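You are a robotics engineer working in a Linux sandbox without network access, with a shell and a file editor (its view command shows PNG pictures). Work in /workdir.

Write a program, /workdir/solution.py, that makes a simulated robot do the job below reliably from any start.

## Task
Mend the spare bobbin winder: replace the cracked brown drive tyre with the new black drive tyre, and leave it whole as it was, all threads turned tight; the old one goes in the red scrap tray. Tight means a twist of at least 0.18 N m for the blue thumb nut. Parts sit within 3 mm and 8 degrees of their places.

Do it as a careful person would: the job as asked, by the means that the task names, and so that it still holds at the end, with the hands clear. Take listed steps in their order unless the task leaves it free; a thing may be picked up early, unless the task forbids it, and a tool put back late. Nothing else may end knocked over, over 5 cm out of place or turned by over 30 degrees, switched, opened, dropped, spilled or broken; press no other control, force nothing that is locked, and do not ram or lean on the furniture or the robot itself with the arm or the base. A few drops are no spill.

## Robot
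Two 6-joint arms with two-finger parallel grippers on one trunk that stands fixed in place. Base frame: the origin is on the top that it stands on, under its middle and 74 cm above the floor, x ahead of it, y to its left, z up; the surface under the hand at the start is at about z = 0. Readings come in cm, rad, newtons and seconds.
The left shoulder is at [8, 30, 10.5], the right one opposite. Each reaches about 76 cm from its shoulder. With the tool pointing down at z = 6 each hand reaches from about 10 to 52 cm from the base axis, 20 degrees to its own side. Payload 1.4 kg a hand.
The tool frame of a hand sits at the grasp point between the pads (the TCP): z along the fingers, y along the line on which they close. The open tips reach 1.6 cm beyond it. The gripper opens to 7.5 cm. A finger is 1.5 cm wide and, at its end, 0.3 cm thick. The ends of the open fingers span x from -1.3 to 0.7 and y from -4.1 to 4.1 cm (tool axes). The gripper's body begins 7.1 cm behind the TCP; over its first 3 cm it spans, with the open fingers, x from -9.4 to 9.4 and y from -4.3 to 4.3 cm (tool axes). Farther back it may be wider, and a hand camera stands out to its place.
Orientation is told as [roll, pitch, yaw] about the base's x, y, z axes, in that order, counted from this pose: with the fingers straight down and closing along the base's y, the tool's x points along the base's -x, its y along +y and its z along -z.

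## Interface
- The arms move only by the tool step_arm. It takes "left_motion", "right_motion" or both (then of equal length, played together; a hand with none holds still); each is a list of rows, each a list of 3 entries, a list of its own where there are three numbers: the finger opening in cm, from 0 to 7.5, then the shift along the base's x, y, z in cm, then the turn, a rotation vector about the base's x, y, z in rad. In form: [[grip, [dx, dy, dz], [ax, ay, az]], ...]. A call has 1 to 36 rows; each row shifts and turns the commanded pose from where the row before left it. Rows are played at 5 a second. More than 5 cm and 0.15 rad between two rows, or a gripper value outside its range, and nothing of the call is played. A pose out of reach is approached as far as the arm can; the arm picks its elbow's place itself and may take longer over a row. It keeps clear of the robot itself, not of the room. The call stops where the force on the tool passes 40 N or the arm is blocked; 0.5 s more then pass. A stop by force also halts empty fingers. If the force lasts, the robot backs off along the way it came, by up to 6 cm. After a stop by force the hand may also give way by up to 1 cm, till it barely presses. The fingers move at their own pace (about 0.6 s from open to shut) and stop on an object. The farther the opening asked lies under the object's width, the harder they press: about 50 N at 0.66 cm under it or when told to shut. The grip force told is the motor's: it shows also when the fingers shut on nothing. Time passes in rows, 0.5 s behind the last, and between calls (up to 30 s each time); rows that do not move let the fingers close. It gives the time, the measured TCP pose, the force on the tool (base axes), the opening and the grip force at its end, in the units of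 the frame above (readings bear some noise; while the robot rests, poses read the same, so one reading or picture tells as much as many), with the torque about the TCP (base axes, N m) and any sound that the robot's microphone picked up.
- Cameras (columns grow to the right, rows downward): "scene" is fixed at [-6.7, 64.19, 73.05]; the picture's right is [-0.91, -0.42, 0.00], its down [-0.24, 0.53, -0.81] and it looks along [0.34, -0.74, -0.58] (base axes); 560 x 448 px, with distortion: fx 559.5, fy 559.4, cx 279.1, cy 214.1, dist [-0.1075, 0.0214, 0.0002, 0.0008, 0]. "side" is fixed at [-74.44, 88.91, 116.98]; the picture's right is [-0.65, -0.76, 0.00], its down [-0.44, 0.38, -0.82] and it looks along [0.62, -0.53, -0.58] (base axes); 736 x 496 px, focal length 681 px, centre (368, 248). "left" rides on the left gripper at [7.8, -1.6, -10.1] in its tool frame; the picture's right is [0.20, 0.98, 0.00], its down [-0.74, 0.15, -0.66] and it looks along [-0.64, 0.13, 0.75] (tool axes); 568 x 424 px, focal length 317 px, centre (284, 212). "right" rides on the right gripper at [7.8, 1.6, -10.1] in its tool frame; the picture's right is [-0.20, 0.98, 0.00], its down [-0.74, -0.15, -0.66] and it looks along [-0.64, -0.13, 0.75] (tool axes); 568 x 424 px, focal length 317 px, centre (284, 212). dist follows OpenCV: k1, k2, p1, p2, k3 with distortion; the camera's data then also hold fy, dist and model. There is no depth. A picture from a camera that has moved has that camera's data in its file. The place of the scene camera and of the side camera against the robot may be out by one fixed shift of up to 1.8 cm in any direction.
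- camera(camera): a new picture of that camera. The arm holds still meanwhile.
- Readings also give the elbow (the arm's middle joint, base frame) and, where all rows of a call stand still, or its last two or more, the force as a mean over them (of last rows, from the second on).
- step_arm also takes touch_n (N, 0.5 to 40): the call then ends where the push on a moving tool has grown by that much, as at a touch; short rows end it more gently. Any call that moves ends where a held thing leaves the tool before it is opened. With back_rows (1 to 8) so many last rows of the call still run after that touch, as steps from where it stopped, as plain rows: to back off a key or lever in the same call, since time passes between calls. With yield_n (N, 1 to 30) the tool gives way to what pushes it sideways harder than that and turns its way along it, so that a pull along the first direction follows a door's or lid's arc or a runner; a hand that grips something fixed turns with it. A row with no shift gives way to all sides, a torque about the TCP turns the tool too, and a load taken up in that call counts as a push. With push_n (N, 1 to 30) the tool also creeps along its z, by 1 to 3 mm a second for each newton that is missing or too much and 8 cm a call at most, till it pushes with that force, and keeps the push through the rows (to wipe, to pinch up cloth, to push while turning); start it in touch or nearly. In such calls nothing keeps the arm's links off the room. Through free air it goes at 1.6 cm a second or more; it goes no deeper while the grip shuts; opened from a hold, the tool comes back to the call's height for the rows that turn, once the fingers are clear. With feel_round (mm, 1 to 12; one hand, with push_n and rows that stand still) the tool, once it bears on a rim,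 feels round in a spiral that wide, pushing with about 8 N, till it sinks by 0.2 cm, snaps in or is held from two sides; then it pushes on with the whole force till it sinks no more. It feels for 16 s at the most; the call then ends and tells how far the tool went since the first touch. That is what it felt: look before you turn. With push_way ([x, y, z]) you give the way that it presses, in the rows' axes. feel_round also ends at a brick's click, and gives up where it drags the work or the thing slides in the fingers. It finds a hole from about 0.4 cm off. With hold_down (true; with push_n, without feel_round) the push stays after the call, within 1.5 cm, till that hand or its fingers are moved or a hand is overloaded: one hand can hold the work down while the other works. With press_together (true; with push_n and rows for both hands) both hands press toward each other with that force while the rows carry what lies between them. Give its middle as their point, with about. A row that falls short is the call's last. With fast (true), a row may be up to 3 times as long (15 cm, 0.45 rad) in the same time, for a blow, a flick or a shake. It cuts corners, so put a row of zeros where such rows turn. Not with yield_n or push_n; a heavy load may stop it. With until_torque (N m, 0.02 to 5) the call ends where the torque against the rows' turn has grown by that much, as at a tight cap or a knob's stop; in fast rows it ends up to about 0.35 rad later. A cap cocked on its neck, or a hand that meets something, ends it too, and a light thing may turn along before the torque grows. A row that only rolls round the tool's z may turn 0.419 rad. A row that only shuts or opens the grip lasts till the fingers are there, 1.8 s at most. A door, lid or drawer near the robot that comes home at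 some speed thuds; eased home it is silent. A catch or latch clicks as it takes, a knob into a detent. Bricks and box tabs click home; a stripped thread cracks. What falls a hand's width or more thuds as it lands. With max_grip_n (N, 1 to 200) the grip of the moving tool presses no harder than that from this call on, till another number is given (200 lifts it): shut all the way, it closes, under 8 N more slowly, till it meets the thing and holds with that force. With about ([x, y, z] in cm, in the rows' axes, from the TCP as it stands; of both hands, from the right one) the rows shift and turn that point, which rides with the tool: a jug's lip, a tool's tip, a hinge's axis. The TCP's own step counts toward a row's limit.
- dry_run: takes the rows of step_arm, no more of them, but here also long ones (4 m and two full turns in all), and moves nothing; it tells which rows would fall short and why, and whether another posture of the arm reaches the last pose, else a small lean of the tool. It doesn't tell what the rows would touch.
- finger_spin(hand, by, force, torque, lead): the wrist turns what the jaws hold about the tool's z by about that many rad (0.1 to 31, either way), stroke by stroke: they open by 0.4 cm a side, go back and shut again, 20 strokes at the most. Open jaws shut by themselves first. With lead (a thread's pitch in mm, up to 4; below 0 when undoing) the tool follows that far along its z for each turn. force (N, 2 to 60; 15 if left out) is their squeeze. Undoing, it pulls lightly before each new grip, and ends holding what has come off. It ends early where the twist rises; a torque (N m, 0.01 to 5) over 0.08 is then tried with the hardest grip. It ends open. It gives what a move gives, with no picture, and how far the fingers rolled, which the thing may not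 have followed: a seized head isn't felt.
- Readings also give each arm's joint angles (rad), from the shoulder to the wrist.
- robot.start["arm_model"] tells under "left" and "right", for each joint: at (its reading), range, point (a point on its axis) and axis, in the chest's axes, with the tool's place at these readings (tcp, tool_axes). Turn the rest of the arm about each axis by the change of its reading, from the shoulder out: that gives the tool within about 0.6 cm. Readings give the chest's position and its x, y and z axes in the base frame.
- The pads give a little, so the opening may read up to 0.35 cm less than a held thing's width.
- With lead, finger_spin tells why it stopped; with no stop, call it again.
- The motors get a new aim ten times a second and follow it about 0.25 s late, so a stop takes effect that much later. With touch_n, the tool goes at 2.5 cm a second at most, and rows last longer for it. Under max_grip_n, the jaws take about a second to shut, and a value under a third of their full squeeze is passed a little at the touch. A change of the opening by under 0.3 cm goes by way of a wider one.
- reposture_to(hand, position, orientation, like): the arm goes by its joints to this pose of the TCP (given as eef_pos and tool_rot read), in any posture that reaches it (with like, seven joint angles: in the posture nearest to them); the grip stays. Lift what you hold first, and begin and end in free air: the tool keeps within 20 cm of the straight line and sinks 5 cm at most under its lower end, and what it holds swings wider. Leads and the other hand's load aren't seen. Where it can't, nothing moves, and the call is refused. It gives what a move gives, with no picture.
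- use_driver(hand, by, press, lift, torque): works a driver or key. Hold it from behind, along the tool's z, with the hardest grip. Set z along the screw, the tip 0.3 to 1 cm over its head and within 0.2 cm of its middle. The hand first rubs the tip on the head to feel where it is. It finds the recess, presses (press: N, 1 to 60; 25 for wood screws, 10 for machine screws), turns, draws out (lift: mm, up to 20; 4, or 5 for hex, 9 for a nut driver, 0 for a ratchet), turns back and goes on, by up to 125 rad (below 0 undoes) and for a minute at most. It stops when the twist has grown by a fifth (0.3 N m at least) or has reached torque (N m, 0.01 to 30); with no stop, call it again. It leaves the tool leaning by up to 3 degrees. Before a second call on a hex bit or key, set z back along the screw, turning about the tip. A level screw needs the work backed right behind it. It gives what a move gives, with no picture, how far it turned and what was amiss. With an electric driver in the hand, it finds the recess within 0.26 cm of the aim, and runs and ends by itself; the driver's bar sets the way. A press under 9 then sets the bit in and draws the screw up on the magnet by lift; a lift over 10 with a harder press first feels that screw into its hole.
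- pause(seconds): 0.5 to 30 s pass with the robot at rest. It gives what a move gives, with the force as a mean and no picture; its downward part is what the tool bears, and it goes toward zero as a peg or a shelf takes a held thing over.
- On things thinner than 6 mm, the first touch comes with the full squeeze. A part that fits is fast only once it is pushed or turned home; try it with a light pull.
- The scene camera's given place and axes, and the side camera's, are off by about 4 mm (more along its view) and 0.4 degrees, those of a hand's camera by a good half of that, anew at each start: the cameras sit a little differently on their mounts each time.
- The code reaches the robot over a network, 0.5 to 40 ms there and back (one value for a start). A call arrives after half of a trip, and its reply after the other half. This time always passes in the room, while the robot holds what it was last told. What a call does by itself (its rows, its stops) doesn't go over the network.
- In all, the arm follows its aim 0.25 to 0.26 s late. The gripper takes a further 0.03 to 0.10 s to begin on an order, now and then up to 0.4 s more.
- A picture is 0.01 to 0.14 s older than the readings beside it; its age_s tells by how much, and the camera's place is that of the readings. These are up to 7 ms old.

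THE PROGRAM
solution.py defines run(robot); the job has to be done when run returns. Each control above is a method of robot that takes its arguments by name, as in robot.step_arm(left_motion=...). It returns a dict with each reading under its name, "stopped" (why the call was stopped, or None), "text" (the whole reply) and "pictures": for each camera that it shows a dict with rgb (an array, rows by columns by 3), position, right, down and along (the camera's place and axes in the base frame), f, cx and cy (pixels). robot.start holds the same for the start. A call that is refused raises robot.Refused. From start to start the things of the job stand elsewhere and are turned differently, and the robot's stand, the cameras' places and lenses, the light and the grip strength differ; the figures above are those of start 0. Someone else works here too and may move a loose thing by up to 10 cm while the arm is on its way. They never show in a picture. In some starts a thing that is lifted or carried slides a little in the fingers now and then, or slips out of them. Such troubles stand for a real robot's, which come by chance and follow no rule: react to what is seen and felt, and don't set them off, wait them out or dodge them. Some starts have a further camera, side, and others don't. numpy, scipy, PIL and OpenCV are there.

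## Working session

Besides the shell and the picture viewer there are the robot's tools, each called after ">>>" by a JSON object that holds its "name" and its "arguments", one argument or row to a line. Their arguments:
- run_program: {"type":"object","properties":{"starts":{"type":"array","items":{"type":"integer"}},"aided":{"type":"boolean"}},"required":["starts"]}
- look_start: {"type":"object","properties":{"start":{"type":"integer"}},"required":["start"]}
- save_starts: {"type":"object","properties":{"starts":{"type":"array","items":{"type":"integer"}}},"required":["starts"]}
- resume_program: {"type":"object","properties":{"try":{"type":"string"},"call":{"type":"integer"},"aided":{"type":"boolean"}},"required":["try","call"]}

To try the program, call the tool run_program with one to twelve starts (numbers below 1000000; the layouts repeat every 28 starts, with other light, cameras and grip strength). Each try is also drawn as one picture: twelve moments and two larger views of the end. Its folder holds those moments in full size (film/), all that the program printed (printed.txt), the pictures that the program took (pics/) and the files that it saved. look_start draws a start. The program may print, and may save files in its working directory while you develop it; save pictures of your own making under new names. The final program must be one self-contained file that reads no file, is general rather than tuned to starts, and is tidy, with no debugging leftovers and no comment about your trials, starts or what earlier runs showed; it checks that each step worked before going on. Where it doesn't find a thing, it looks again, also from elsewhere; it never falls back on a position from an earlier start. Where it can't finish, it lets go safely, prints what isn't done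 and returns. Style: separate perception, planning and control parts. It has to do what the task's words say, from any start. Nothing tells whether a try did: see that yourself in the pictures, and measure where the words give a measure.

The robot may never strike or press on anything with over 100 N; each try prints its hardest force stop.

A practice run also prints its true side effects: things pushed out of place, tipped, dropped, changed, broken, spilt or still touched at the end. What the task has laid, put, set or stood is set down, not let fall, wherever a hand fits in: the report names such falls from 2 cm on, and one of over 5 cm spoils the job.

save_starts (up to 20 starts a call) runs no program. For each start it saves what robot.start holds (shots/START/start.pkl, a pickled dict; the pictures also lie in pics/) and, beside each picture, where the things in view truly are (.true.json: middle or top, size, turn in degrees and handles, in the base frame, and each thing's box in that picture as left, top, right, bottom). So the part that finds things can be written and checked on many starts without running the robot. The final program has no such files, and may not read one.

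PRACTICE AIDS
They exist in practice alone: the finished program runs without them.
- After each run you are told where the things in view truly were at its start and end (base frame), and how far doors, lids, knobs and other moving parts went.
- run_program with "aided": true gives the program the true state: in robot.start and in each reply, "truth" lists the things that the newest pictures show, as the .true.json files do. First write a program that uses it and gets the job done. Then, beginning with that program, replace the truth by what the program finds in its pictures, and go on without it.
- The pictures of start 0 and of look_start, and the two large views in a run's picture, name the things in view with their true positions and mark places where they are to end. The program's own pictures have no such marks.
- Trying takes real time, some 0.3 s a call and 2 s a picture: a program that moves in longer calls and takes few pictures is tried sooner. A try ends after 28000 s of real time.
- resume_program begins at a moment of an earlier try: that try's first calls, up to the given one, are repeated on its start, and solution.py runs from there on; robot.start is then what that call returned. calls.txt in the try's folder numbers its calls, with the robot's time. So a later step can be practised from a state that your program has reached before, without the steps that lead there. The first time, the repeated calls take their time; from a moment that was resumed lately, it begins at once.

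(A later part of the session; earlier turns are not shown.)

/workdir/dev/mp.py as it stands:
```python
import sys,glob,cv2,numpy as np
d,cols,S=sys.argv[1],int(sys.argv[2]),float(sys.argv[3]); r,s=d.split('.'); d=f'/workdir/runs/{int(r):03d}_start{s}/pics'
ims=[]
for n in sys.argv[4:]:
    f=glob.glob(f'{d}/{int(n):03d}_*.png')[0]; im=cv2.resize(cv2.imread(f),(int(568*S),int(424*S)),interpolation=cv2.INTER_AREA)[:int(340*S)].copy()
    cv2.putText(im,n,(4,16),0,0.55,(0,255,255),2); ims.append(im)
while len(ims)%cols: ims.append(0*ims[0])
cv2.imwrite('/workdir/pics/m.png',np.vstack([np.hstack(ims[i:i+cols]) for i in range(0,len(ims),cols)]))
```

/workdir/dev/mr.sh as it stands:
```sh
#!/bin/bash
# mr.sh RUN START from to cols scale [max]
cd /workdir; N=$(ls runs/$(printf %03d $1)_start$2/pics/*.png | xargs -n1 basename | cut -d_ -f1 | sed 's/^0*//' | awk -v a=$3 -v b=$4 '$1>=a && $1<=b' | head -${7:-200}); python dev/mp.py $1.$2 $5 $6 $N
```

View /workdir/pics/m.png

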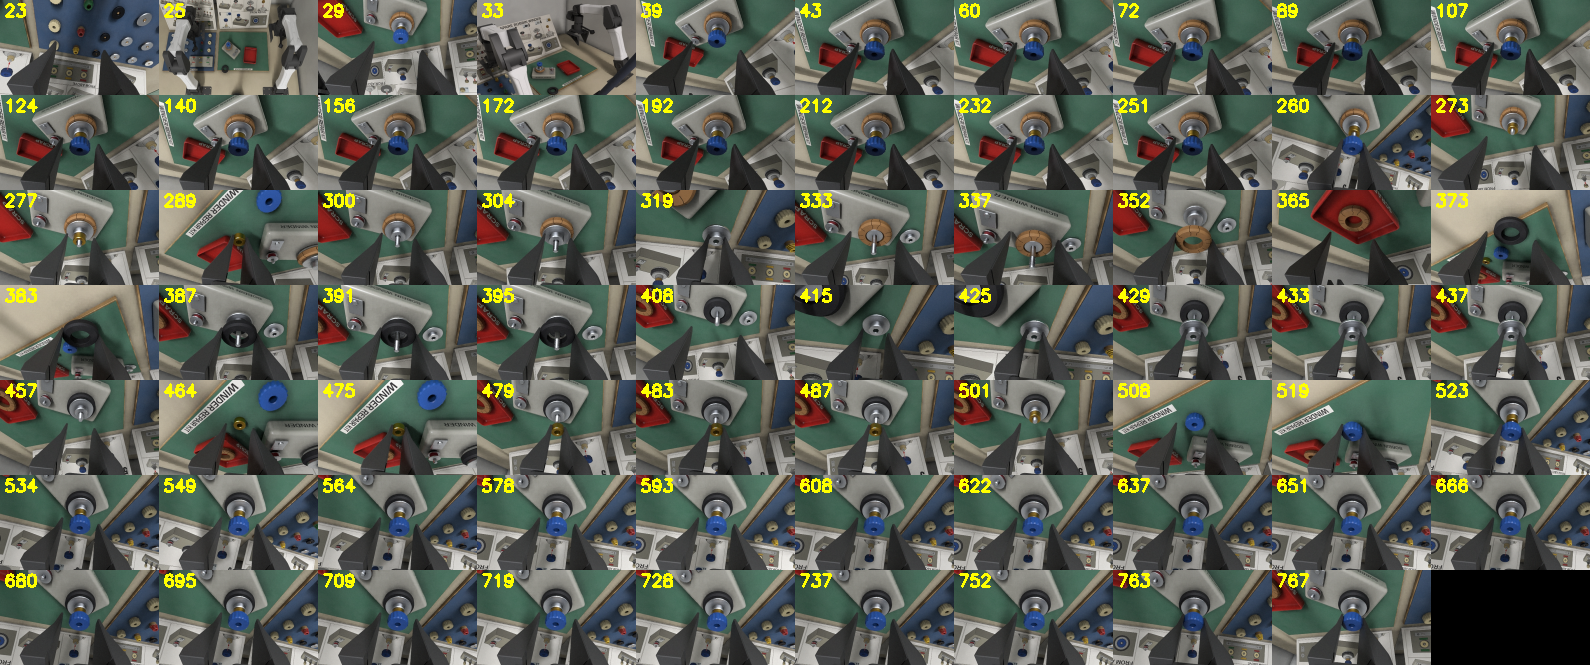

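>>> {"name": "run_program", "arguments": {
  "starts": [208,240,241,242,243,244,245,246,247,248,249,250],
  "aided": false
}}

```text
start 208: the program ran to its end; ended at 719 s after 506 calls; force stops 0; side effects: none; picture: runs/031_start208/film.png
truly, at the start (base frame, cm): spare winder body middle [28.8, 3.4, 5.6], turned -74.0 degrees; black drive tyre middle [19.1, -13.3, 1.8], turned -60.0 degrees; clamp plate middle [28.1, 5.5, 7.3], turned -74.0 degrees; brass collar middle [28.1, 5.5, 8.5], turned -74.0 degrees; blue thumb nut middle [28.1, 5.5, 9.9], turned -74.0 degrees; cracked brown drive tyre middle [28.1, 5.5, 6.0], turned -74.0 degrees; scrap tray top [39.8, -16.3, 1.6], turned -84.0 degrees; red cone spring middle [42.2, 30.0, 2.9], turned -90.0 degrees; green cone spring middle [36.0, 30.0, 2.9], turned -90.0 degrees; tension knob middle [42.2, 23.6, 2.2], turned -90.0 degrees; tension knob middle [36.0, 23.6, 2.2], turned -90.0 degrees; black release collar middle [42.2, 36.4, 2.4], turned -90.0 degrees; black release collar middle [36.0, 36.4, 2.4], turned -90.0 degrees; yellow cone spring middle [48.4, 30.0, 2.9], turned -90.0 degrees; tension knob middle [48.4, 23.6, 2.2], turned -90.0 degrees; black release collar middle [48.4, 36.4, 2.4], turned -90.0 degrees
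truly, at the end (base frame, cm): spare winder body middle [28.8, 3.4, 5.6], turned -74.0 degrees; black drive tyre middle [28.2, 5.5, 6.0], turned -36.0 degrees; clamp plate middle [28.2, 5.5, 7.3], turned -72.0 degrees; brass collar middle [28.2, 5.6, 8.5], turned -166.0 degrees; blue thumb nut middle [28.2, 5.6, 9.9], turned -99.0 degrees; cracked brown drive tyre middle [39.7, -16.5, 2.2], turned 6.0 degrees; scrap tray top [39.8, -16.3, 1.6], turned -84.0 degrees; red cone spring middle [42.2, 30.0, 2.9], turned -90.0 degrees; green cone spring middle [36.0, 30.0, 2.9], turned -90.0 degrees; tension knob middle [42.2, 23.6, 2.2], turned -90.0 degrees; tension knob middle [36.0, 23.6, 2.2], turned -90.0 degrees; black release collar middle [42.2, 36.4, 2.4], turned -90.0 degrees; black release collar middle [36.0, 36.4, 2.4], turned -90.0 degrees; tension knob middle [48.4, 23.6, 2.2], turned -90.0 degrees; black release collar middle [48.4, 36.4, 2.4], turned -90.0 degrees; tension unit base middle [27.2, 29.4, 4.5], turned -90.0 degrees
fit the brass collar: the brass collar slipped out of the fingers
The thumb nut is done up with about 0.32 N m.
The winder is mended.

start 240: the program ran to its end; ended at 779 s after 568 calls; force stops 0; side effects: none; picture: runs/031_start240/film.png
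truly, at the start (base frame, cm): spare winder body middle [35.2, 1.8, 5.6], turned -106.0 degrees; black drive tyre middle [28.5, -13.4, 1.8], turned -105.0 degrees; clamp plate middle [35.8, 4.0, 7.3], turned -106.0 degrees; blue thumb nut middle [35.8, 4.0, 9.9], turned -106.0 degrees; cracked brown drive tyre middle [35.8, 4.0, 6.0], turned -106.0 degrees; scrap tray top [16.8, 2.4, 1.4], turned 173.0 degrees; red cone spring middle [42.2, 30.0, 2.9], turned -90.0 degrees; green cone spring middle [36.0, 30.0, 2.9], turned -90.0 degrees; tension knob middle [42.2, 23.6, 2.2], turned -90.0 degrees; tension knob middle [36.0, 23.6, 2.2], turned -90.0 degrees; black release collar middle [42.2, 36.4, 2.4], turned -90.0 degrees; black release collar middle [36.0, 36.4, 2.4], turned -90.0 degrees; yellow cone spring middle [48.4, 30.0, 2.9], turned -90.0 degrees; tension knob middle [48.4, 23.6, 2.2], turned -90.0 degrees; black release collar middle [48.4, 36.4, 2.4], turned -90.0 degrees; tension unit kit board middle [36.0, 39.6, 1.3], turned -90.0 degrees
truly, at the end (base frame, cm): spare winder body middle [35.2, 1.9, 5.6], turned -106.0 degrees; black drive tyre middle [35.9, 4.0, 6.0], turned -77.0 degrees; clamp plate middle [35.9, 4.0, 7.3], turned -90.0 degrees; brass collar middle [35.8, 4.0, 8.5], turned -113.0 degrees; blue thumb nut middle [35.8, 4.0, 9.9], turned -34.0 degrees; cracked brown drive tyre middle [16.9, 2.5, 2.0], turned -136.0 degrees; scrap tray top [16.9, 2.5, 1.4], turned 171.0 degrees; red cone spring middle [42.2, 30.0, 2.9], turned -90.0 degrees; green cone spring middle [36.0, 30.0, 2.9], turned -90.0 degrees; tension knob middle [42.2, 23.6, 2.2], turned -90.0 degrees; black release collar middle [42.2, 36.4, 2.4], turned -90.0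 degrees; black release collar middle [36.0, 36.4, 2.4], turned -90.0 degrees; tension knob middle [48.4, 23.6, 2.2], turned -90.0 degrees; black release collar middle [48.4, 36.4, 2.4], turned -90.0 degrees; tension unit base middle [27.2, 29.4, 4.5], turned -90.0 degrees; tension unit kit board middle [36.0, 39.6, 1.3], turned -90.0 degrees
fit the clamp plate: the clamp plate isn't where it was
The thumb nut is done up with about 0.28 N m.
The winder is mended.

start 241: the program ran to its end; ended at 751 s after 520 calls; force stops 0; side effects: none; picture: runs/031_start241/film.png
truly, at the start (base frame, cm): spare winder body middle [29.3, 0.5, 5.6], turned -47.0 degrees; black drive tyre middle [11.3, 2.0, 1.3], turned -120.0 degrees; clamp plate middle [27.8, 2.1, 7.3], turned -47.0 degrees; brass collar middle [27.8, 2.1, 8.5], turned -47.0 degrees; blue thumb nut middle [27.8, 2.1, 9.9], turned -47.0 degrees; cracked brown drive tyre middle [27.8, 2.1, 6.0], turned -47.0 degrees; scrap tray top [36.8, -20.6, 1.6], turned -87.0 degrees; black release collar middle [37.2, 31.4, 2.4], turned -90.0 degrees; black release collar middle [43.4, 31.4, 2.4], turned -90.0 degrees; red cone spring middle [37.2, 25.0, 2.9], turned -90.0 degrees; yellow cone spring middle [43.4, 25.0, 2.9], turned -90.0 degrees; tension disc middle [37.2, 37.8, 2.3], turned -90.0 degrees; black release collar middle [31.0, 31.4, 2.4], turned -90.0 degrees; tension disc middle [43.4, 37.8, 2.3], turned -90.0 degrees; green cone spring middle [31.0, 25.0, 2.9], turned -90.0 degrees; red scrap tray middle [36.8, -20.6, 2.3], turned -87.0 degrees
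truly, at the end (base frame, cm): spare winder body middle [29.3, 0.5, 5.6], turned -47.0 degrees; black drive tyre middle [27.8, 2.1, 6.0], turned 8.0 degrees; clamp plate middle [27.8, 2.1, 7.3], turned -69.0 degrees; brass collar middle [27.8, 2.1, 8.5], turned -51.0 degrees; blue thumb nut middle [27.8, 2.1, 9.9], turned -62.0 degrees; cracked brown drive tyre middle [36.7, -20.9, 2.2], turned -89.0 degrees; scrap tray top [36.8, -20.8, 1.6], turned -87.0 degrees; black release collar middle [37.2, 31.4, 2.4], turned -90.0 degrees; black release collar middle [43.4, 31.4, 2.4], turned -90.0 degrees; red cone spring middle [37.2, 25.0, 2.9], turned -90.0 degrees; yellow cone spring middle [43.4, 25.0, 2.9], turned -90.0 degrees; black release collar middle [31.0, 31.4, 2.4], turned -90.0 degrees; tension disc middle [37.2, 37.8, 2.3], turned -90.0 degrees; red scrap tray middle [36.8, -20.8, 2.3], turned -87.0 degrees; tension disc middle [43.4, 37.8, 2.3], turned -90.0 degrees; green cone spring middle [31.0, 25.0, 2.9], turned -90.0 degrees
The thumb nut is done up with about 0.35 N m.
The winder is mended.

start 242: the program ran to its end; ended at 752 s after 549 calls; force stops 0; side effects: none; picture: runs/031_start242/film.png
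truly, at the start (base frame, cm): spare winder body middle [37.2, 4.5, 5.6], turned -131.0 degrees; black drive tyre middle [25.5, -13.4, 1.8], turned 0.0 degrees; clamp plate middle [38.7, 6.1, 7.3], turned -131.0 degrees; brass collar middle [38.7, 6.1, 8.5], turned -131.0 degrees; blue thumb nut middle [38.7, 6.1, 9.9], turned -131.0 degrees; cracked brown drive tyre middle [38.7, 6.1, 6.0], turned -131.0 degrees; scrap tray top [37.3, -13.4, 1.6], turned 109.0 degrees; red cone spring middle [42.2, 30.0, 2.9], turned -90.0 degrees; green cone spring middle [36.0, 30.0, 2.9], turned -90.0 degrees; tension knob middle [42.2, 23.6, 2.2], turned -90.0 degrees; tension knob middle [36.0, 23.6, 2.2], turned -90.0 degrees; black release collar middle [42.2, 36.4, 2.4], turned -90.0 degrees; black release collar middle [36.0, 36.4, 2.4], turned -90.0 degrees; yellow cone spring middle [48.4, 30.0, 2.9], turned -90.0 degrees; tension knob middle [48.4, 23.6, 2.2], turned -90.0 degrees; black release collar middle [48.4, 36.4, 2.4], turned -90.0 degrees
truly, at the end (base frame, cm): spare winder body middle [37.2, 4.5, 5.6], turned -132.0 degrees; black drive tyre middle [38.7, 6.1, 6.0], turned 11.0 degrees; clamp plate middle [38.7, 6.1, 7.3], turned -139.0 degrees; brass collar middle [38.7, 6.1, 8.5], turned -135.0 degrees; blue thumb nut middle [38.7, 6.1, 9.9], turned 124.0 degrees; cracked brown drive tyre middle [37.8, -13.5, 2.2], turned -132.0 degrees; scrap tray top [37.3, -13.4, 1.6], turned 109.0 degrees; red cone spring middle [42.2, 30.0, 2.9], turned -90.0 degrees; green cone spring middle [36.0, 30.0, 2.9], turned -90.0 degrees; tension knob middle [42.2, 23.6, 2.2], turned -90.0 degrees; tension knob middle [36.0, 23.6, 2.2], turned -90.0 degrees; black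 release collar middle [42.2, 36.4, 2.4], turned -90.0 degrees; yellow cone spring middle [48.4, 30.0, 2.9], turned -90.0 degrees; tension knob middle [48.4, 23.6, 2.2], turned -90.0 degrees; tension unit base middle [27.2, 29.4, 4.5], turned -90.0 degrees; tension unit kit board middle [36.0, 39.6, 1.3], turned -90.0 degrees
The thumb nut is done up with about 0.32 N m.
The winder is mended.

start 243: the program ran to its end; ended at 706 s after 495 calls; force stops 0; side effects: none; picture: runs/031_start243/film.png
truly, at the start (base frame, cm): spare winder body middle [29.4, 2.7, 5.6], turned -105.0 degrees; black drive tyre middle [22.9, -14.1, 1.8], turned -42.0 degrees; clamp plate middle [30.0, 4.9, 7.3], turned -105.0 degrees; blue thumb nut middle [30.0, 4.9, 9.9], turned -105.0 degrees; cracked brown drive tyre middle [30.0, 4.9, 6.0], turned -105.0 degrees; scrap tray top [40.1, -18.4, 1.6], turned -80.0 degrees; red cone spring middle [42.2, 30.0, 2.9], turned -90.0 degrees; green cone spring middle [36.0, 30.0, 2.9], turned -90.0 degrees; tension knob middle [42.2, 23.6, 2.2], turned -90.0 degrees; tension knob middle [36.0, 23.6, 2.2], turned -90.0 degrees; black release collar middle [42.2, 36.4, 2.4], turned -90.0 degrees; black release collar middle [36.0, 36.4, 2.4], turned -90.0 degrees; yellow cone spring middle [48.4, 30.0, 2.9], turned -90.0 degrees; tension knob middle [48.4, 23.6, 2.2], turned -90.0 degrees; black release collar middle [48.4, 36.4, 2.4], turned -90.0 degrees; red scrap tray middle [40.1, -18.4, 2.3], turned -80.0 degrees
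truly, at the end (base frame, cm): spare winder body middle [29.4, 2.7, 5.6], turned -105.0 degrees; black drive tyre middle [29.9, 4.8, 6.0], turned -22.0 degrees; clamp plate middle [29.9, 4.9, 7.3], turned -117.0 degrees; brass collar middle [29.9, 4.9, 8.5], turned -115.0 degrees; blue thumb nut middle [29.9, 4.9, 9.9], turned -140.0 degrees; cracked brown drive tyre middle [39.8, -18.5, 2.2], turned 153.0 degrees; scrap tray top [40.1, -18.4, 1.6], turned -80.0 degrees; red cone spring middle [42.2, 30.0, 2.9], turned -90.0 degrees; green cone spring middle [36.0, 30.0, 2.9], turned -90.0 degrees; tension knob middle [42.2, 23.6, 2.2], turned -90.0 degrees; tension knob middle [36.0, 23.6, 2.2], turned -90.0 degrees; black release collar middle [42.2, 36.4, 2.4], turned -90.0 degrees; black release collar middle [36.0, 36.4, 2.4], turned -90.0 degrees; yellow cone spring middle [48.4, 30.0, 2.9], turned -90.0 degrees; tension knob middle [48.4, 23.6, 2.2], turned -90.0 degrees; black release collar middle [48.4, 36.4, 2.4], turned -90.0 degrees
The thumb nut is done up with about 0.33 N m.
The winder is mended.

start 244: the program ran to its end; ended at 656 s after 467 calls; force stops 0; side effects: none; picture: runs/031_start244/film.png
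truly, at the start (base frame, cm): spare winder body middle [32.9, 9.7, 5.6], turned -93.0 degrees; black drive tyre middle [18.9, 12.9, 1.5], turned 71.0 degrees; clamp plate middle [33.0, 11.9, 7.3], turned -93.0 degrees; blue thumb nut middle [33.0, 11.9, 9.9], turned -93.0 degrees; cracked brown drive tyre middle [33.0, 11.9, 6.0], turned -93.0 degrees; scrap tray top [23.8, -9.7, 1.6], turned -60.0 degrees; tension knob middle [42.2, 28.6, 2.2], turned -90.0 degrees; tension knob middle [36.0, 28.6, 2.2], turned -90.0 degrees; red cone spring middle [42.2, 35.0, 2.9], turned -90.0 degrees; green cone spring middle [36.0, 35.0, 2.9], turned -90.0 degrees; tension knob middle [48.4, 28.6, 2.2], turned -90.0 degrees; yellow cone spring middle [48.4, 35.0, 2.9], turned -90.0 degrees; black release collar middle [42.2, 41.4, 2.4], turned -90.0 degrees; black release collar middle [36.0, 41.4, 2.4], turned -90.0 degrees; tension unit base middle [27.2, 34.4, 4.5], turned -90.0 degrees; black release collar middle [48.4, 41.4, 2.4], turned -90.0 degrees
truly, at the end (base frame, cm): spare winder body middle [32.9, 9.7, 5.6], turned -93.0 degrees; black drive tyre middle [33.1, 12.0, 6.0], turned 29.0 degrees; clamp plate middle [33.1, 11.9, 7.3], turned -95.0 degrees; brass collar middle [33.0, 11.9, 8.5], turned -102.0 degrees; blue thumb nut middle [33.0, 11.9, 9.9], turned -99.0 degrees; cracked brown drive tyre middle [24.1, -10.1, 2.2], turned -176.0 degrees; scrap tray top [23.8, -9.7, 1.6], turned -60.0 degrees; tension knob middle [42.2, 28.6, 2.2], turned -90.0 degrees; tension knob middle [36.0, 28.6, 2.2], turned -90.0 degrees; red cone spring middle [42.2, 35.0, 2.9], turned -90.0 degrees; green cone spring middle [36.0, 35.0, 2.9], turned -90.0 degrees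; tension knob middle [48.4, 28.6, 2.2], turned -90.0 degrees; yellow cone spring middle [48.4, 35.0, 2.9], turned -90.0 degrees; black release collar middle [42.2, 41.4, 2.4], turned -90.0 degrees; black release collar middle [36.0, 41.4, 2.4], turned -90.0 degrees; tension unit base middle [27.2, 34.4, 4.5], turned -90.0 degrees
The thumb nut is done up with about 0.29 N m.
The winder is mended.

start 245: the program ran to its end; ended at 708 s after 497 calls; force stops 0; side effects: none; picture: runs/031_start245/film.png
truly, at the start (base frame, cm): spare winder body middle [28.1, 4.2, 5.6], turned -87.0 degrees; black drive tyre middle [18.1, 8.6, 1.8], turned -138.0 degrees; clamp plate middle [28.0, 6.4, 7.3], turned -87.0 degrees; brass collar middle [28.0, 6.4, 8.5], turned -87.0 degrees; blue thumb nut middle [28.0, 6.4, 9.9], turned -87.0 degrees; cracked brown drive tyre middle [28.0, 6.4, 6.0], turned -87.0 degrees; scrap tray top [37.5, -16.3, 1.6], turned -91.0 degrees; tension knob middle [37.2, 28.6, 2.2], turned -90.0 degrees; tension knob middle [43.4, 28.6, 2.2], turned -90.0 degrees; red cone spring middle [37.2, 35.0, 2.9], turned -90.0 degrees; yellow cone spring middle [43.4, 35.0, 2.9], turned -90.0 degrees; tension knob middle [31.0, 28.6, 2.2], turned -90.0 degrees; green cone spring middle [31.0, 35.0, 2.9], turned -90.0 degrees; black release collar middle [37.2, 41.4, 2.4], turned -90.0 degrees; black release collar middle [43.4, 41.4, 2.4], turned -90.0 degrees; red scrap tray middle [37.5, -16.3, 2.3], turned -91.0 degrees
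truly, at the end (base frame, cm): spare winder body middle [28.0, 4.2, 5.6], turned -87.0 degrees; black drive tyre middle [27.9, 6.4, 6.0], turned -169.0 degrees; clamp plate middle [28.0, 6.4, 7.3], turned -88.0 degrees; brass collar middle [28.0, 6.4, 8.5], turned -89.0 degrees; blue thumb nut middle [27.9, 6.4, 9.9], turned -115.0 degrees; cracked brown drive tyre middle [37.5, -16.5, 2.2], turned -143.0 degrees; scrap tray top [37.5, -16.3, 1.6], turned -91.0 degrees; tension knob middle [37.2, 28.6, 2.2], turned -90.0 degrees; tension knob middle [43.4, 28.6, 2.2], turned -90.0 degrees; red cone spring middle [37.2, 35.0, 2.9], turned -90.0 degrees; yellow cone spring middle [43.4, 35.0, 2.9], turned -90.0 degrees; tension knob middle [31.0, 28.6, 2.2], turned -90.0 degrees; green cone spring middle [31.0, 35.0, 2.9], turned -90.0 degrees; black release collar middle [37.2, 41.4, 2.4], turned -90.0 degrees; black release collar middle [43.4, 41.4, 2.4], turned -90.0 degrees; red scrap tray middle [37.5, -16.3, 2.3], turned -91.0 degrees
The thumb nut is done up with about 0.38 N m.
The winder is mended.

start 246: the program ran to its end; ended at 801 s after 621 calls; force stops 0; side effects: none; picture: runs/031_start246/film.png
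truly, at the start (base frame, cm): spare winder body middle [39.3, 3.7, 5.6], turned -43.0 degrees; black drive tyre middle [21.4, 0.8, 1.8], turned -100.0 degrees; clamp plate middle [37.7, 5.2, 7.3], turned -43.0 degrees; blue thumb nut middle [37.7, 5.2, 9.9], turned -43.0 degrees; cracked brown drive tyre middle [37.7, 5.2, 6.0], turned -43.0 degrees; scrap tray top [42.2, -15.6, 1.6], turned -92.0 degrees; tension knob middle [42.2, 28.6, 2.2], turned -90.0 degrees; tension knob middle [36.0, 28.6, 2.2], turned -90.0 degrees; red cone spring middle [42.2, 35.0, 2.9], turned -90.0 degrees; green cone spring middle [36.0, 35.0, 2.9], turned -90.0 degrees; tension knob middle [48.4, 28.6, 2.2], turned -90.0 degrees; yellow cone spring middle [48.4, 35.0, 2.9], turned -90.0 degrees; black release collar middle [42.2, 41.4, 2.4], turned -90.0 degrees; black release collar middle [36.0, 41.4, 2.4], turned -90.0 degrees; tension unit base middle [27.2, 34.4, 4.5], turned -90.0 degrees; black release collar middle [48.4, 41.4, 2.4], turned -90.0 degrees
truly, at the end (base frame, cm): spare winder body middle [39.3, 3.7, 5.6], turned -43.0 degrees; black drive tyre middle [37.7, 5.3, 6.0], turned -79.0 degrees; clamp plate middle [37.7, 5.3, 7.3], turned -46.0 degrees; brass collar middle [37.7, 5.3, 8.5], turned 29.0 degrees; blue thumb nut middle [37.7, 5.2, 9.9], turned 22.0 degrees; cracked brown drive tyre middle [42.4, -15.8, 2.2], turned -53.0 degrees; scrap tray top [42.2, -15.6, 1.6], turned -92.0 degrees; tension knob middle [42.2, 28.6, 2.2], turned -90.0 degrees; tension knob middle [36.0, 28.6, 2.2], turned -90.0 degrees; red cone spring middle [42.2, 35.0, 2.9], turned -90.0 degrees; green cone spring middle [36.0, 35.0, 2.9], turned -90.0 degrees; tension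 knob middle [48.4, 28.6, 2.2], turned -90.0 degrees; black release collar middle [42.2, 41.4, 2.4], turned -90.0 degrees; black release collar middle [36.0, 41.4, 2.4], turned -90.0 degrees; tension unit base middle [27.2, 34.4, 4.5], turned -90.0 degrees; red scrap tray middle [42.2, -15.6, 2.3], turned -92.0 degrees
The thumb nut is done up with about 0.32 N m.
The winder is mended.

start 247: the program ran to its end; ended at 660 s after 487 calls; force stops 0; side effects: none; picture: runs/031_start247/film.png
truly, at the start (base frame, cm): spare winder body middle [32.9, 2.9, 5.6], turned -103.0 degrees; black drive tyre middle [23.4, 11.6, 1.8], turned 171.0 degrees; clamp plate middle [33.4, 5.0, 7.3], turned -103.0 degrees; blue thumb nut middle [33.4, 5.0, 9.9], turned -103.0 degrees; cracked brown drive tyre middle [33.4, 5.0, 6.0], turned -103.0 degrees; scrap tray top [18.4, -4.7, 1.6], turned 161.0 degrees; red cone spring middle [42.2, 30.0, 2.9], turned -90.0 degrees; green cone spring middle [36.0, 30.0, 2.9], turned -90.0 degrees; tension knob middle [42.2, 23.6, 2.2], turned -90.0 degrees; tension knob middle [36.0, 23.6, 2.2], turned -90.0 degrees; black release collar middle [42.2, 36.4, 2.4], turned -90.0 degrees; black release collar middle [36.0, 36.4, 2.4], turned -90.0 degrees; yellow cone spring middle [48.4, 30.0, 2.9], turned -90.0 degrees; tension knob middle [48.4, 23.6, 2.2], turned -90.0 degrees; black release collar middle [48.4, 36.4, 2.4], turned -90.0 degrees; tension unit base middle [27.2, 29.4, 4.5], turned -90.0 degrees
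truly, at the end (base frame, cm): spare winder body middle [32.9, 2.9, 5.6], turned -103.0 degrees; black drive tyre middle [33.4, 5.0, 6.0], turned 148.0 degrees; clamp plate middle [33.4, 5.0, 7.3], turned -99.0 degrees; brass collar middle [33.3, 5.1, 8.5], turned -114.0 degrees; blue thumb nut middle [33.4, 5.0, 9.9], turned -37.0 degrees; cracked brown drive tyre middle [18.4, -5.4, 2.2], turned -138.0 degrees; scrap tray top [18.4, -4.7, 1.6], turned 161.0 degrees; red cone spring middle [42.2, 30.0, 2.9], turned -90.0 degrees; green cone spring middle [36.0, 30.0, 2.9], turned -90.0 degrees; tension knob middle [42.2, 23.6, 2.2], turned -90.0 degrees; black release collar middle [42.2, 36.4, 2.4], turned -90.0 degrees; tension knob middle [36.0, 23.6, 2.2], turned -90.0 degrees; black release collar middle [36.0, 36.4, 2.4], turned -90.0 degrees; tension knob middle [48.4, 23.6, 2.2], turned -90.0 degrees; black release collar middle [48.4, 36.4, 2.4], turned -90.0 degrees; tension unit kit board middle [36.0, 39.6, 1.3], turned -90.0 degrees
The thumb nut is done up with about 0.31 N m.
The winder is mended.

start 248: the program ran to its end; ended at 725 s after 520 calls; force stops 0; side effects: none; picture: runs/031_start248/film.png
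truly, at the start (base frame, cm): spare winder body middle [37.2, 6.3, 5.6], turned -81.0 degrees; black drive tyre middle [25.4, 11.6, 1.8], turned -179.0 degrees; clamp plate middle [36.9, 8.5, 7.3], turned -81.0 degrees; blue thumb nut middle [36.9, 8.5, 9.9], turned -81.0 degrees; cracked brown drive tyre middle [36.9, 8.5, 6.0], turned -81.0 degrees; scrap tray top [35.8, -12.0, 1.6], turned 110.0 degrees; red cone spring middle [42.2, 30.0, 2.9], turned -90.0 degrees; green cone spring middle [36.0, 30.0, 2.9], turned -90.0 degrees; tension knob middle [42.2, 23.6, 2.2], turned -90.0 degrees; tension knob middle [36.0, 23.6, 2.2], turned -90.0 degrees; black release collar middle [42.2, 36.4, 2.4], turned -90.0 degrees; black release collar middle [36.0, 36.4, 2.4], turned -90.0 degrees; yellow cone spring middle [48.4, 30.0, 2.9], turned -90.0 degrees; tension knob middle [48.4, 23.6, 2.2], turned -90.0 degrees; black release collar middle [48.4, 36.4, 2.4], turned -90.0 degrees; tension unit kit board middle [36.0, 39.6, 1.3], turned -90.0 degrees
truly, at the end (base frame, cm): spare winder body middle [37.2, 6.3, 5.6], turned -81.0 degrees; black drive tyre middle [36.9, 8.5, 6.0], turned 153.0 degrees; clamp plate middle [36.9, 8.5, 7.3], turned -63.0 degrees; brass collar middle [36.9, 8.5, 8.5], turned -84.0 degrees; blue thumb nut middle [36.9, 8.5, 9.9], turned -103.0 degrees; cracked brown drive tyre middle [36.0, -12.4, 2.2], turned -68.0 degrees; scrap tray top [35.8, -12.0, 1.6], turned 110.0 degrees; red cone spring middle [42.2, 30.0, 2.9], turned -90.0 degrees; green cone spring middle [36.0, 30.0, 2.9], turned -90.0 degrees; tension knob middle [42.2, 23.6, 2.2], turned -90.0 degrees; black release collar middle [42.2, 36.4, 2.4], turned -90.0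 degrees; tension knob middle [36.0, 23.6, 2.2], turned -90.0 degrees; black release collar middle [36.0, 36.4, 2.4], turned -90.0 degrees; yellow cone spring middle [48.4, 30.0, 2.9], turned -90.0 degrees; tension knob middle [48.4, 23.6, 2.2], turned -90.0 degrees; tension unit kit board middle [36.0, 39.6, 1.3], turned -90.0 degrees
fit the clamp plate: the clamp plate isn't where it was
The thumb nut is done up with about 0.36 N m.
The winder is mended.

start 249: the program ran to its end; ended at 719 s after 516 calls; force stops 0; side effects: none; picture: runs/031_start249/film.png
truly, at the start (base frame, cm): spare winder body middle [34.0, 1.9, 5.6], turned -101.0 degrees; black drive tyre middle [25.1, 9.8, 1.8], turned -93.0 degrees; clamp plate middle [34.4, 4.1, 7.3], turned -101.0 degrees; blue thumb nut middle [34.4, 4.1, 9.9], turned -101.0 degrees; cracked brown drive tyre middle [34.4, 4.1, 6.0], turned -101.0 degrees; scrap tray top [24.8, -15.9, 1.6], turned -71.0 degrees; red cone spring middle [42.2, 30.0, 2.9], turned -90.0 degrees; green cone spring middle [36.0, 30.0, 2.9], turned -90.0 degrees; tension knob middle [42.2, 23.6, 2.2], turned -90.0 degrees; tension knob middle [36.0, 23.6, 2.2], turned -90.0 degrees; black release collar middle [42.2, 36.4, 2.4], turned -90.0 degrees; black release collar middle [36.0, 36.4, 2.4], turned -90.0 degrees; yellow cone spring middle [48.4, 30.0, 2.9], turned -90.0 degrees; tension knob middle [48.4, 23.6, 2.2], turned -90.0 degrees; black release collar middle [48.4, 36.4, 2.4], turned -90.0 degrees; tension unit base middle [27.2, 29.4, 4.5], turned -90.0 degrees
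truly, at the end (base frame, cm): spare winder body middle [34.0, 1.9, 5.6], turned -101.0 degrees; black drive tyre middle [34.5, 4.0, 6.0], turned -90.0 degrees; clamp plate middle [34.5, 4.1, 7.3], turned -114.0 degrees; brass collar middle [34.5, 4.1, 8.5], turned -115.0 degrees; blue thumb nut middle [34.4, 4.1, 9.9], turned -39.0 degrees; cracked brown drive tyre middle [25.0, -16.3, 2.2], turned -84.0 degrees; scrap tray top [24.8, -15.9, 1.6], turned -71.0 degrees; red cone spring middle [42.2, 30.0, 2.9], turned -90.0 degrees; green cone spring middle [36.0, 30.0, 2.9], turned -90.0 degrees; tension knob middle [42.2, 23.6, 2.2], turned -90.0 degrees; black release collar middle [42.2, 36.4, 2.4], turned -90.0 degrees; tension knob middle [36.0, 23.6, 2.2], turned -90.0 degrees; black release collar middle [36.0, 36.4, 2.4], turned -90.0 degrees; yellow cone spring middle [48.4, 30.0, 2.9], turned -90.0 degrees; tension knob middle [48.4, 23.6, 2.2], turned -90.0 degrees; black release collar middle [48.4, 36.4, 2.4], turned -90.0 degrees
The thumb nut is done up with about 0.42 N m.
The winder is mended.

start 250: the program ran to its end; ended at 763 s after 527 calls; force stops 0; side effects: none; picture: runs/031_start250/film.png
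truly, at the start (base frame, cm): spare winder body middle [28.3, 3.8, 5.6], turned -78.0 degrees; black drive tyre middle [16.2, 8.5, 1.7], turned -142.0 degrees; clamp plate middle [27.8, 5.9, 7.3], turned -78.0 degrees; brass collar middle [27.8, 5.9, 8.5], turned -78.0 degrees; blue thumb nut middle [27.8, 5.9, 9.9], turned -78.0 degrees; cracked brown drive tyre middle [27.8, 5.9, 6.0], turned -78.0 degrees; scrap tray top [32.5, -16.6, 1.6], turned -32.0 degrees; red cone spring middle [42.2, 30.0, 2.9], turned -90.0 degrees; green cone spring middle [36.0, 30.0, 2.9], turned -90.0 degrees; tension knob middle [42.2, 23.6, 2.2], turned -90.0 degrees; tension knob middle [36.0, 23.6, 2.2], turned -90.0 degrees; black release collar middle [42.2, 36.4, 2.4], turned -90.0 degrees; black release collar middle [36.0, 36.4, 2.4], turned -90.0 degrees; yellow cone spring middle [48.4, 30.0, 2.9], turned -90.0 degrees; tension knob middle [48.4, 23.6, 2.2], turned -90.0 degrees; black release collar middle [48.4, 36.4, 2.4], turned -90.0 degrees
truly, at the end (base frame, cm): spare winder body middle [28.3, 3.8, 5.6], turned -79.0 degrees; black drive tyre middle [27.8, 6.0, 6.0], turned -28.0 degrees; clamp plate middle [27.9, 6.0, 7.3], turned -79.0 degrees; brass collar middle [27.9, 6.0, 8.5], turned -71.0 degrees; blue thumb nut middle [27.8, 6.0, 9.9], turned -22.0 degrees; cracked brown drive tyre middle [32.6, -17.0, 2.2], turned -140.0 degrees; scrap tray top [32.6, -16.7, 1.6], turned -32.0 degrees; red cone spring middle [42.2, 30.0, 2.9], turned -90.0 degrees; green cone spring middle [36.0, 30.0, 2.9], turned -90.0 degrees; tension knob middle [42.2, 23.6, 2.2], turned -90.0 degrees; tension knob middle [36.0, 23.6, 2.2], turned -90.0 degrees; black release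 collar middle [42.2, 36.4, 2.4], turned -90.0 degrees; black release collar middle [36.0, 36.4, 2.4], turned -90.0 degrees; yellow cone spring middle [48.4, 30.0, 2.9], turned -90.0 degrees; tension knob middle [48.4, 23.6, 2.2], turned -90.0 degrees; black release collar middle [48.4, 36.4, 2.4], turned -90.0 degrees
The thumb nut is done up with about 0.29 N m.
The winder is mended.
```

```bash
cd /workdir; cmp solution.py dev/final_029.py && echo same; grep -n -i -E "truth|open\(|pickle|imwrite|\.save|np\.load|debug|trial|TODO|start [0-9]|earlier run|aided" solution.py; grep -n "print(" solution.py; python -m pyflakes solution.py 2>&1 | head; sed -n 1,40p solution.py; grep -n -A1 "^# =====" solution.py | grep -v "=====" | grep "#"
```

```text
same
555:    """One linearised round of fitting, from several trial poses at once; gives the best."""
2006:                    print(f"The thumb nut is done up with about {max(twists[-2:]):.2f} N m.")
2121:                print(f"{name}: {setback}")
2142:                print(f"stand clear: {setback}")
2155:            print("Not done: " + "; ".join(name for name, _, _ in steps) if steps else "The winder is mended.")
python3.13: No module named pyflakes
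"""Replace the drive tyre of the spare bobbin winder.

The hands take the thumb nut, the collar, the clamp plate and the old tyre off the spindle, lay the
old tyre in the scrap tray, and build the stack up again round the new tyre.

The arms are soft and read their pose only roughly, so every grasp and every fit is steered by the
hand cameras: the known outlines of the parts are fitted to the pictures.

Lengths are in cm and angles in rad, in the base frame unless a name says otherwise.
"""
from contextlib import suppress
from copy import copy
from dataclasses import dataclass
from functools import cached_property
from itertools import chain, islice, product

import cv2
import numpy as np
from numpy.lib.stride_tricks import sliding_window_view
from scipy.spatial.transform import Rotation

UP = np.array([0.0, 0.0, 1.0])
TOOL_DOWN = np.diag([-1.0, 1.0, -1.0])


# ======================================================================================================
# Geometry
# ======================================================================================================

def unit(vectors):
    vectors = np.asarray(vectors, float)
    return vectors / np.maximum(np.linalg.norm(vectors, axis=-1, keepdims=True), 1e-12)


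def length(vector):
    return float(np.linalg.norm(vector))


def wrap(angle):
    return (angle + np.pi) % (2 * np.pi) - np.pi
27-# Geometry
124-# Perception: shapes
318-# Perception: pictures and outline fitting
590-# Perception: finding things
803-# Planning
1150-# Control: one hand
1401-# Control: getting about and looking
1613-# Control: handling the parts
2016-# Control: the job
```

```bash
cd /workdir; dev/mr.sh 31 240 335 410 8 0.35 24; cp pics/m.png pics/ma.png; dev/mr.sh 31 248 290 370 8 0.35 24; cp pics/m.png pics/mb.png; python - <<'E'
import cv2,glob,numpy as np
ims=[]
for s in range(241,251):
    f=sorted(glob.glob(f'runs/031_start{s}/pics/*.png'))[-1]
    im=cv2.resize(cv2.imread(f)[:340],(316,190),interpolation=cv2.INTER_AREA); cv2.putText(im,f'end {s}',(4,16),0,0.55,(0,255,255),2); ims.append(im)
e=np.vstack([np.hstack(ims[:5]),np.hstack(ims[5:])]); e=np.pad(e,((0,0),(0,4),(0,0)))
bar=np.full((8,1584,3),255,np.uint8)
cv2.imwrite('pics/m3.png',np.vstack([cv2.imread('pics/ma.png'),bar,cv2.imread('pics/mb.png'),bar,e]))
E
```

```text
(no output)
```

View /workdir/pics/m3.png

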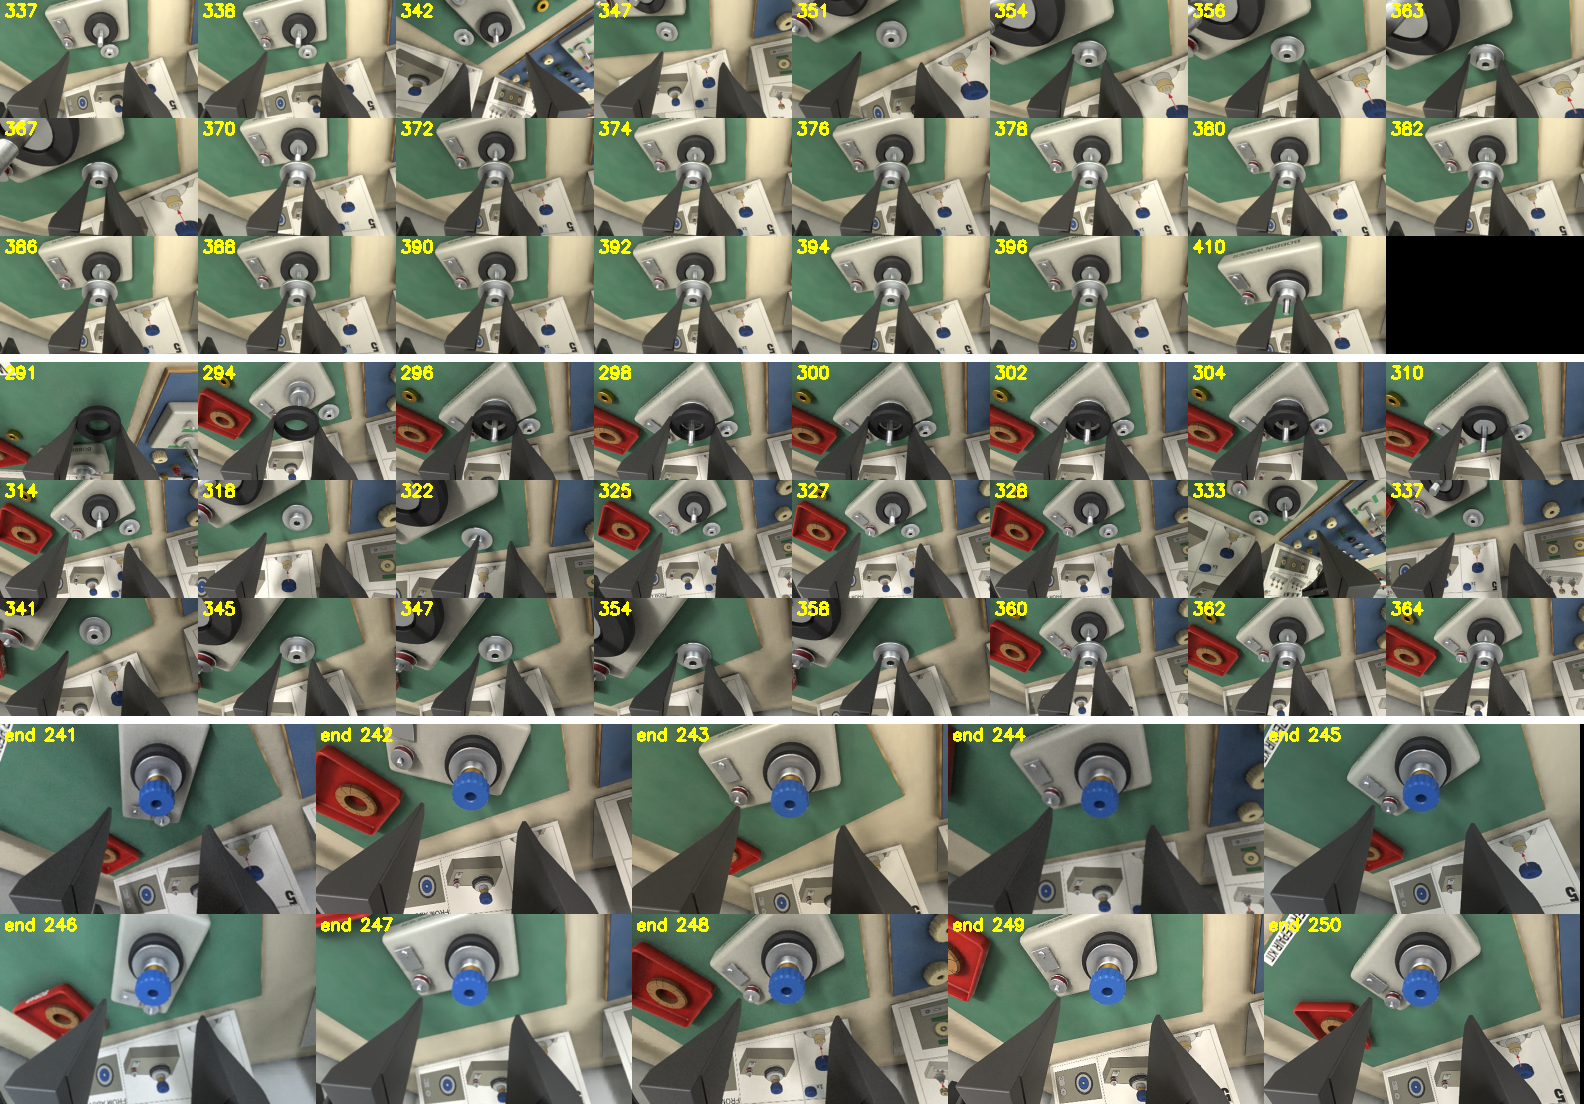

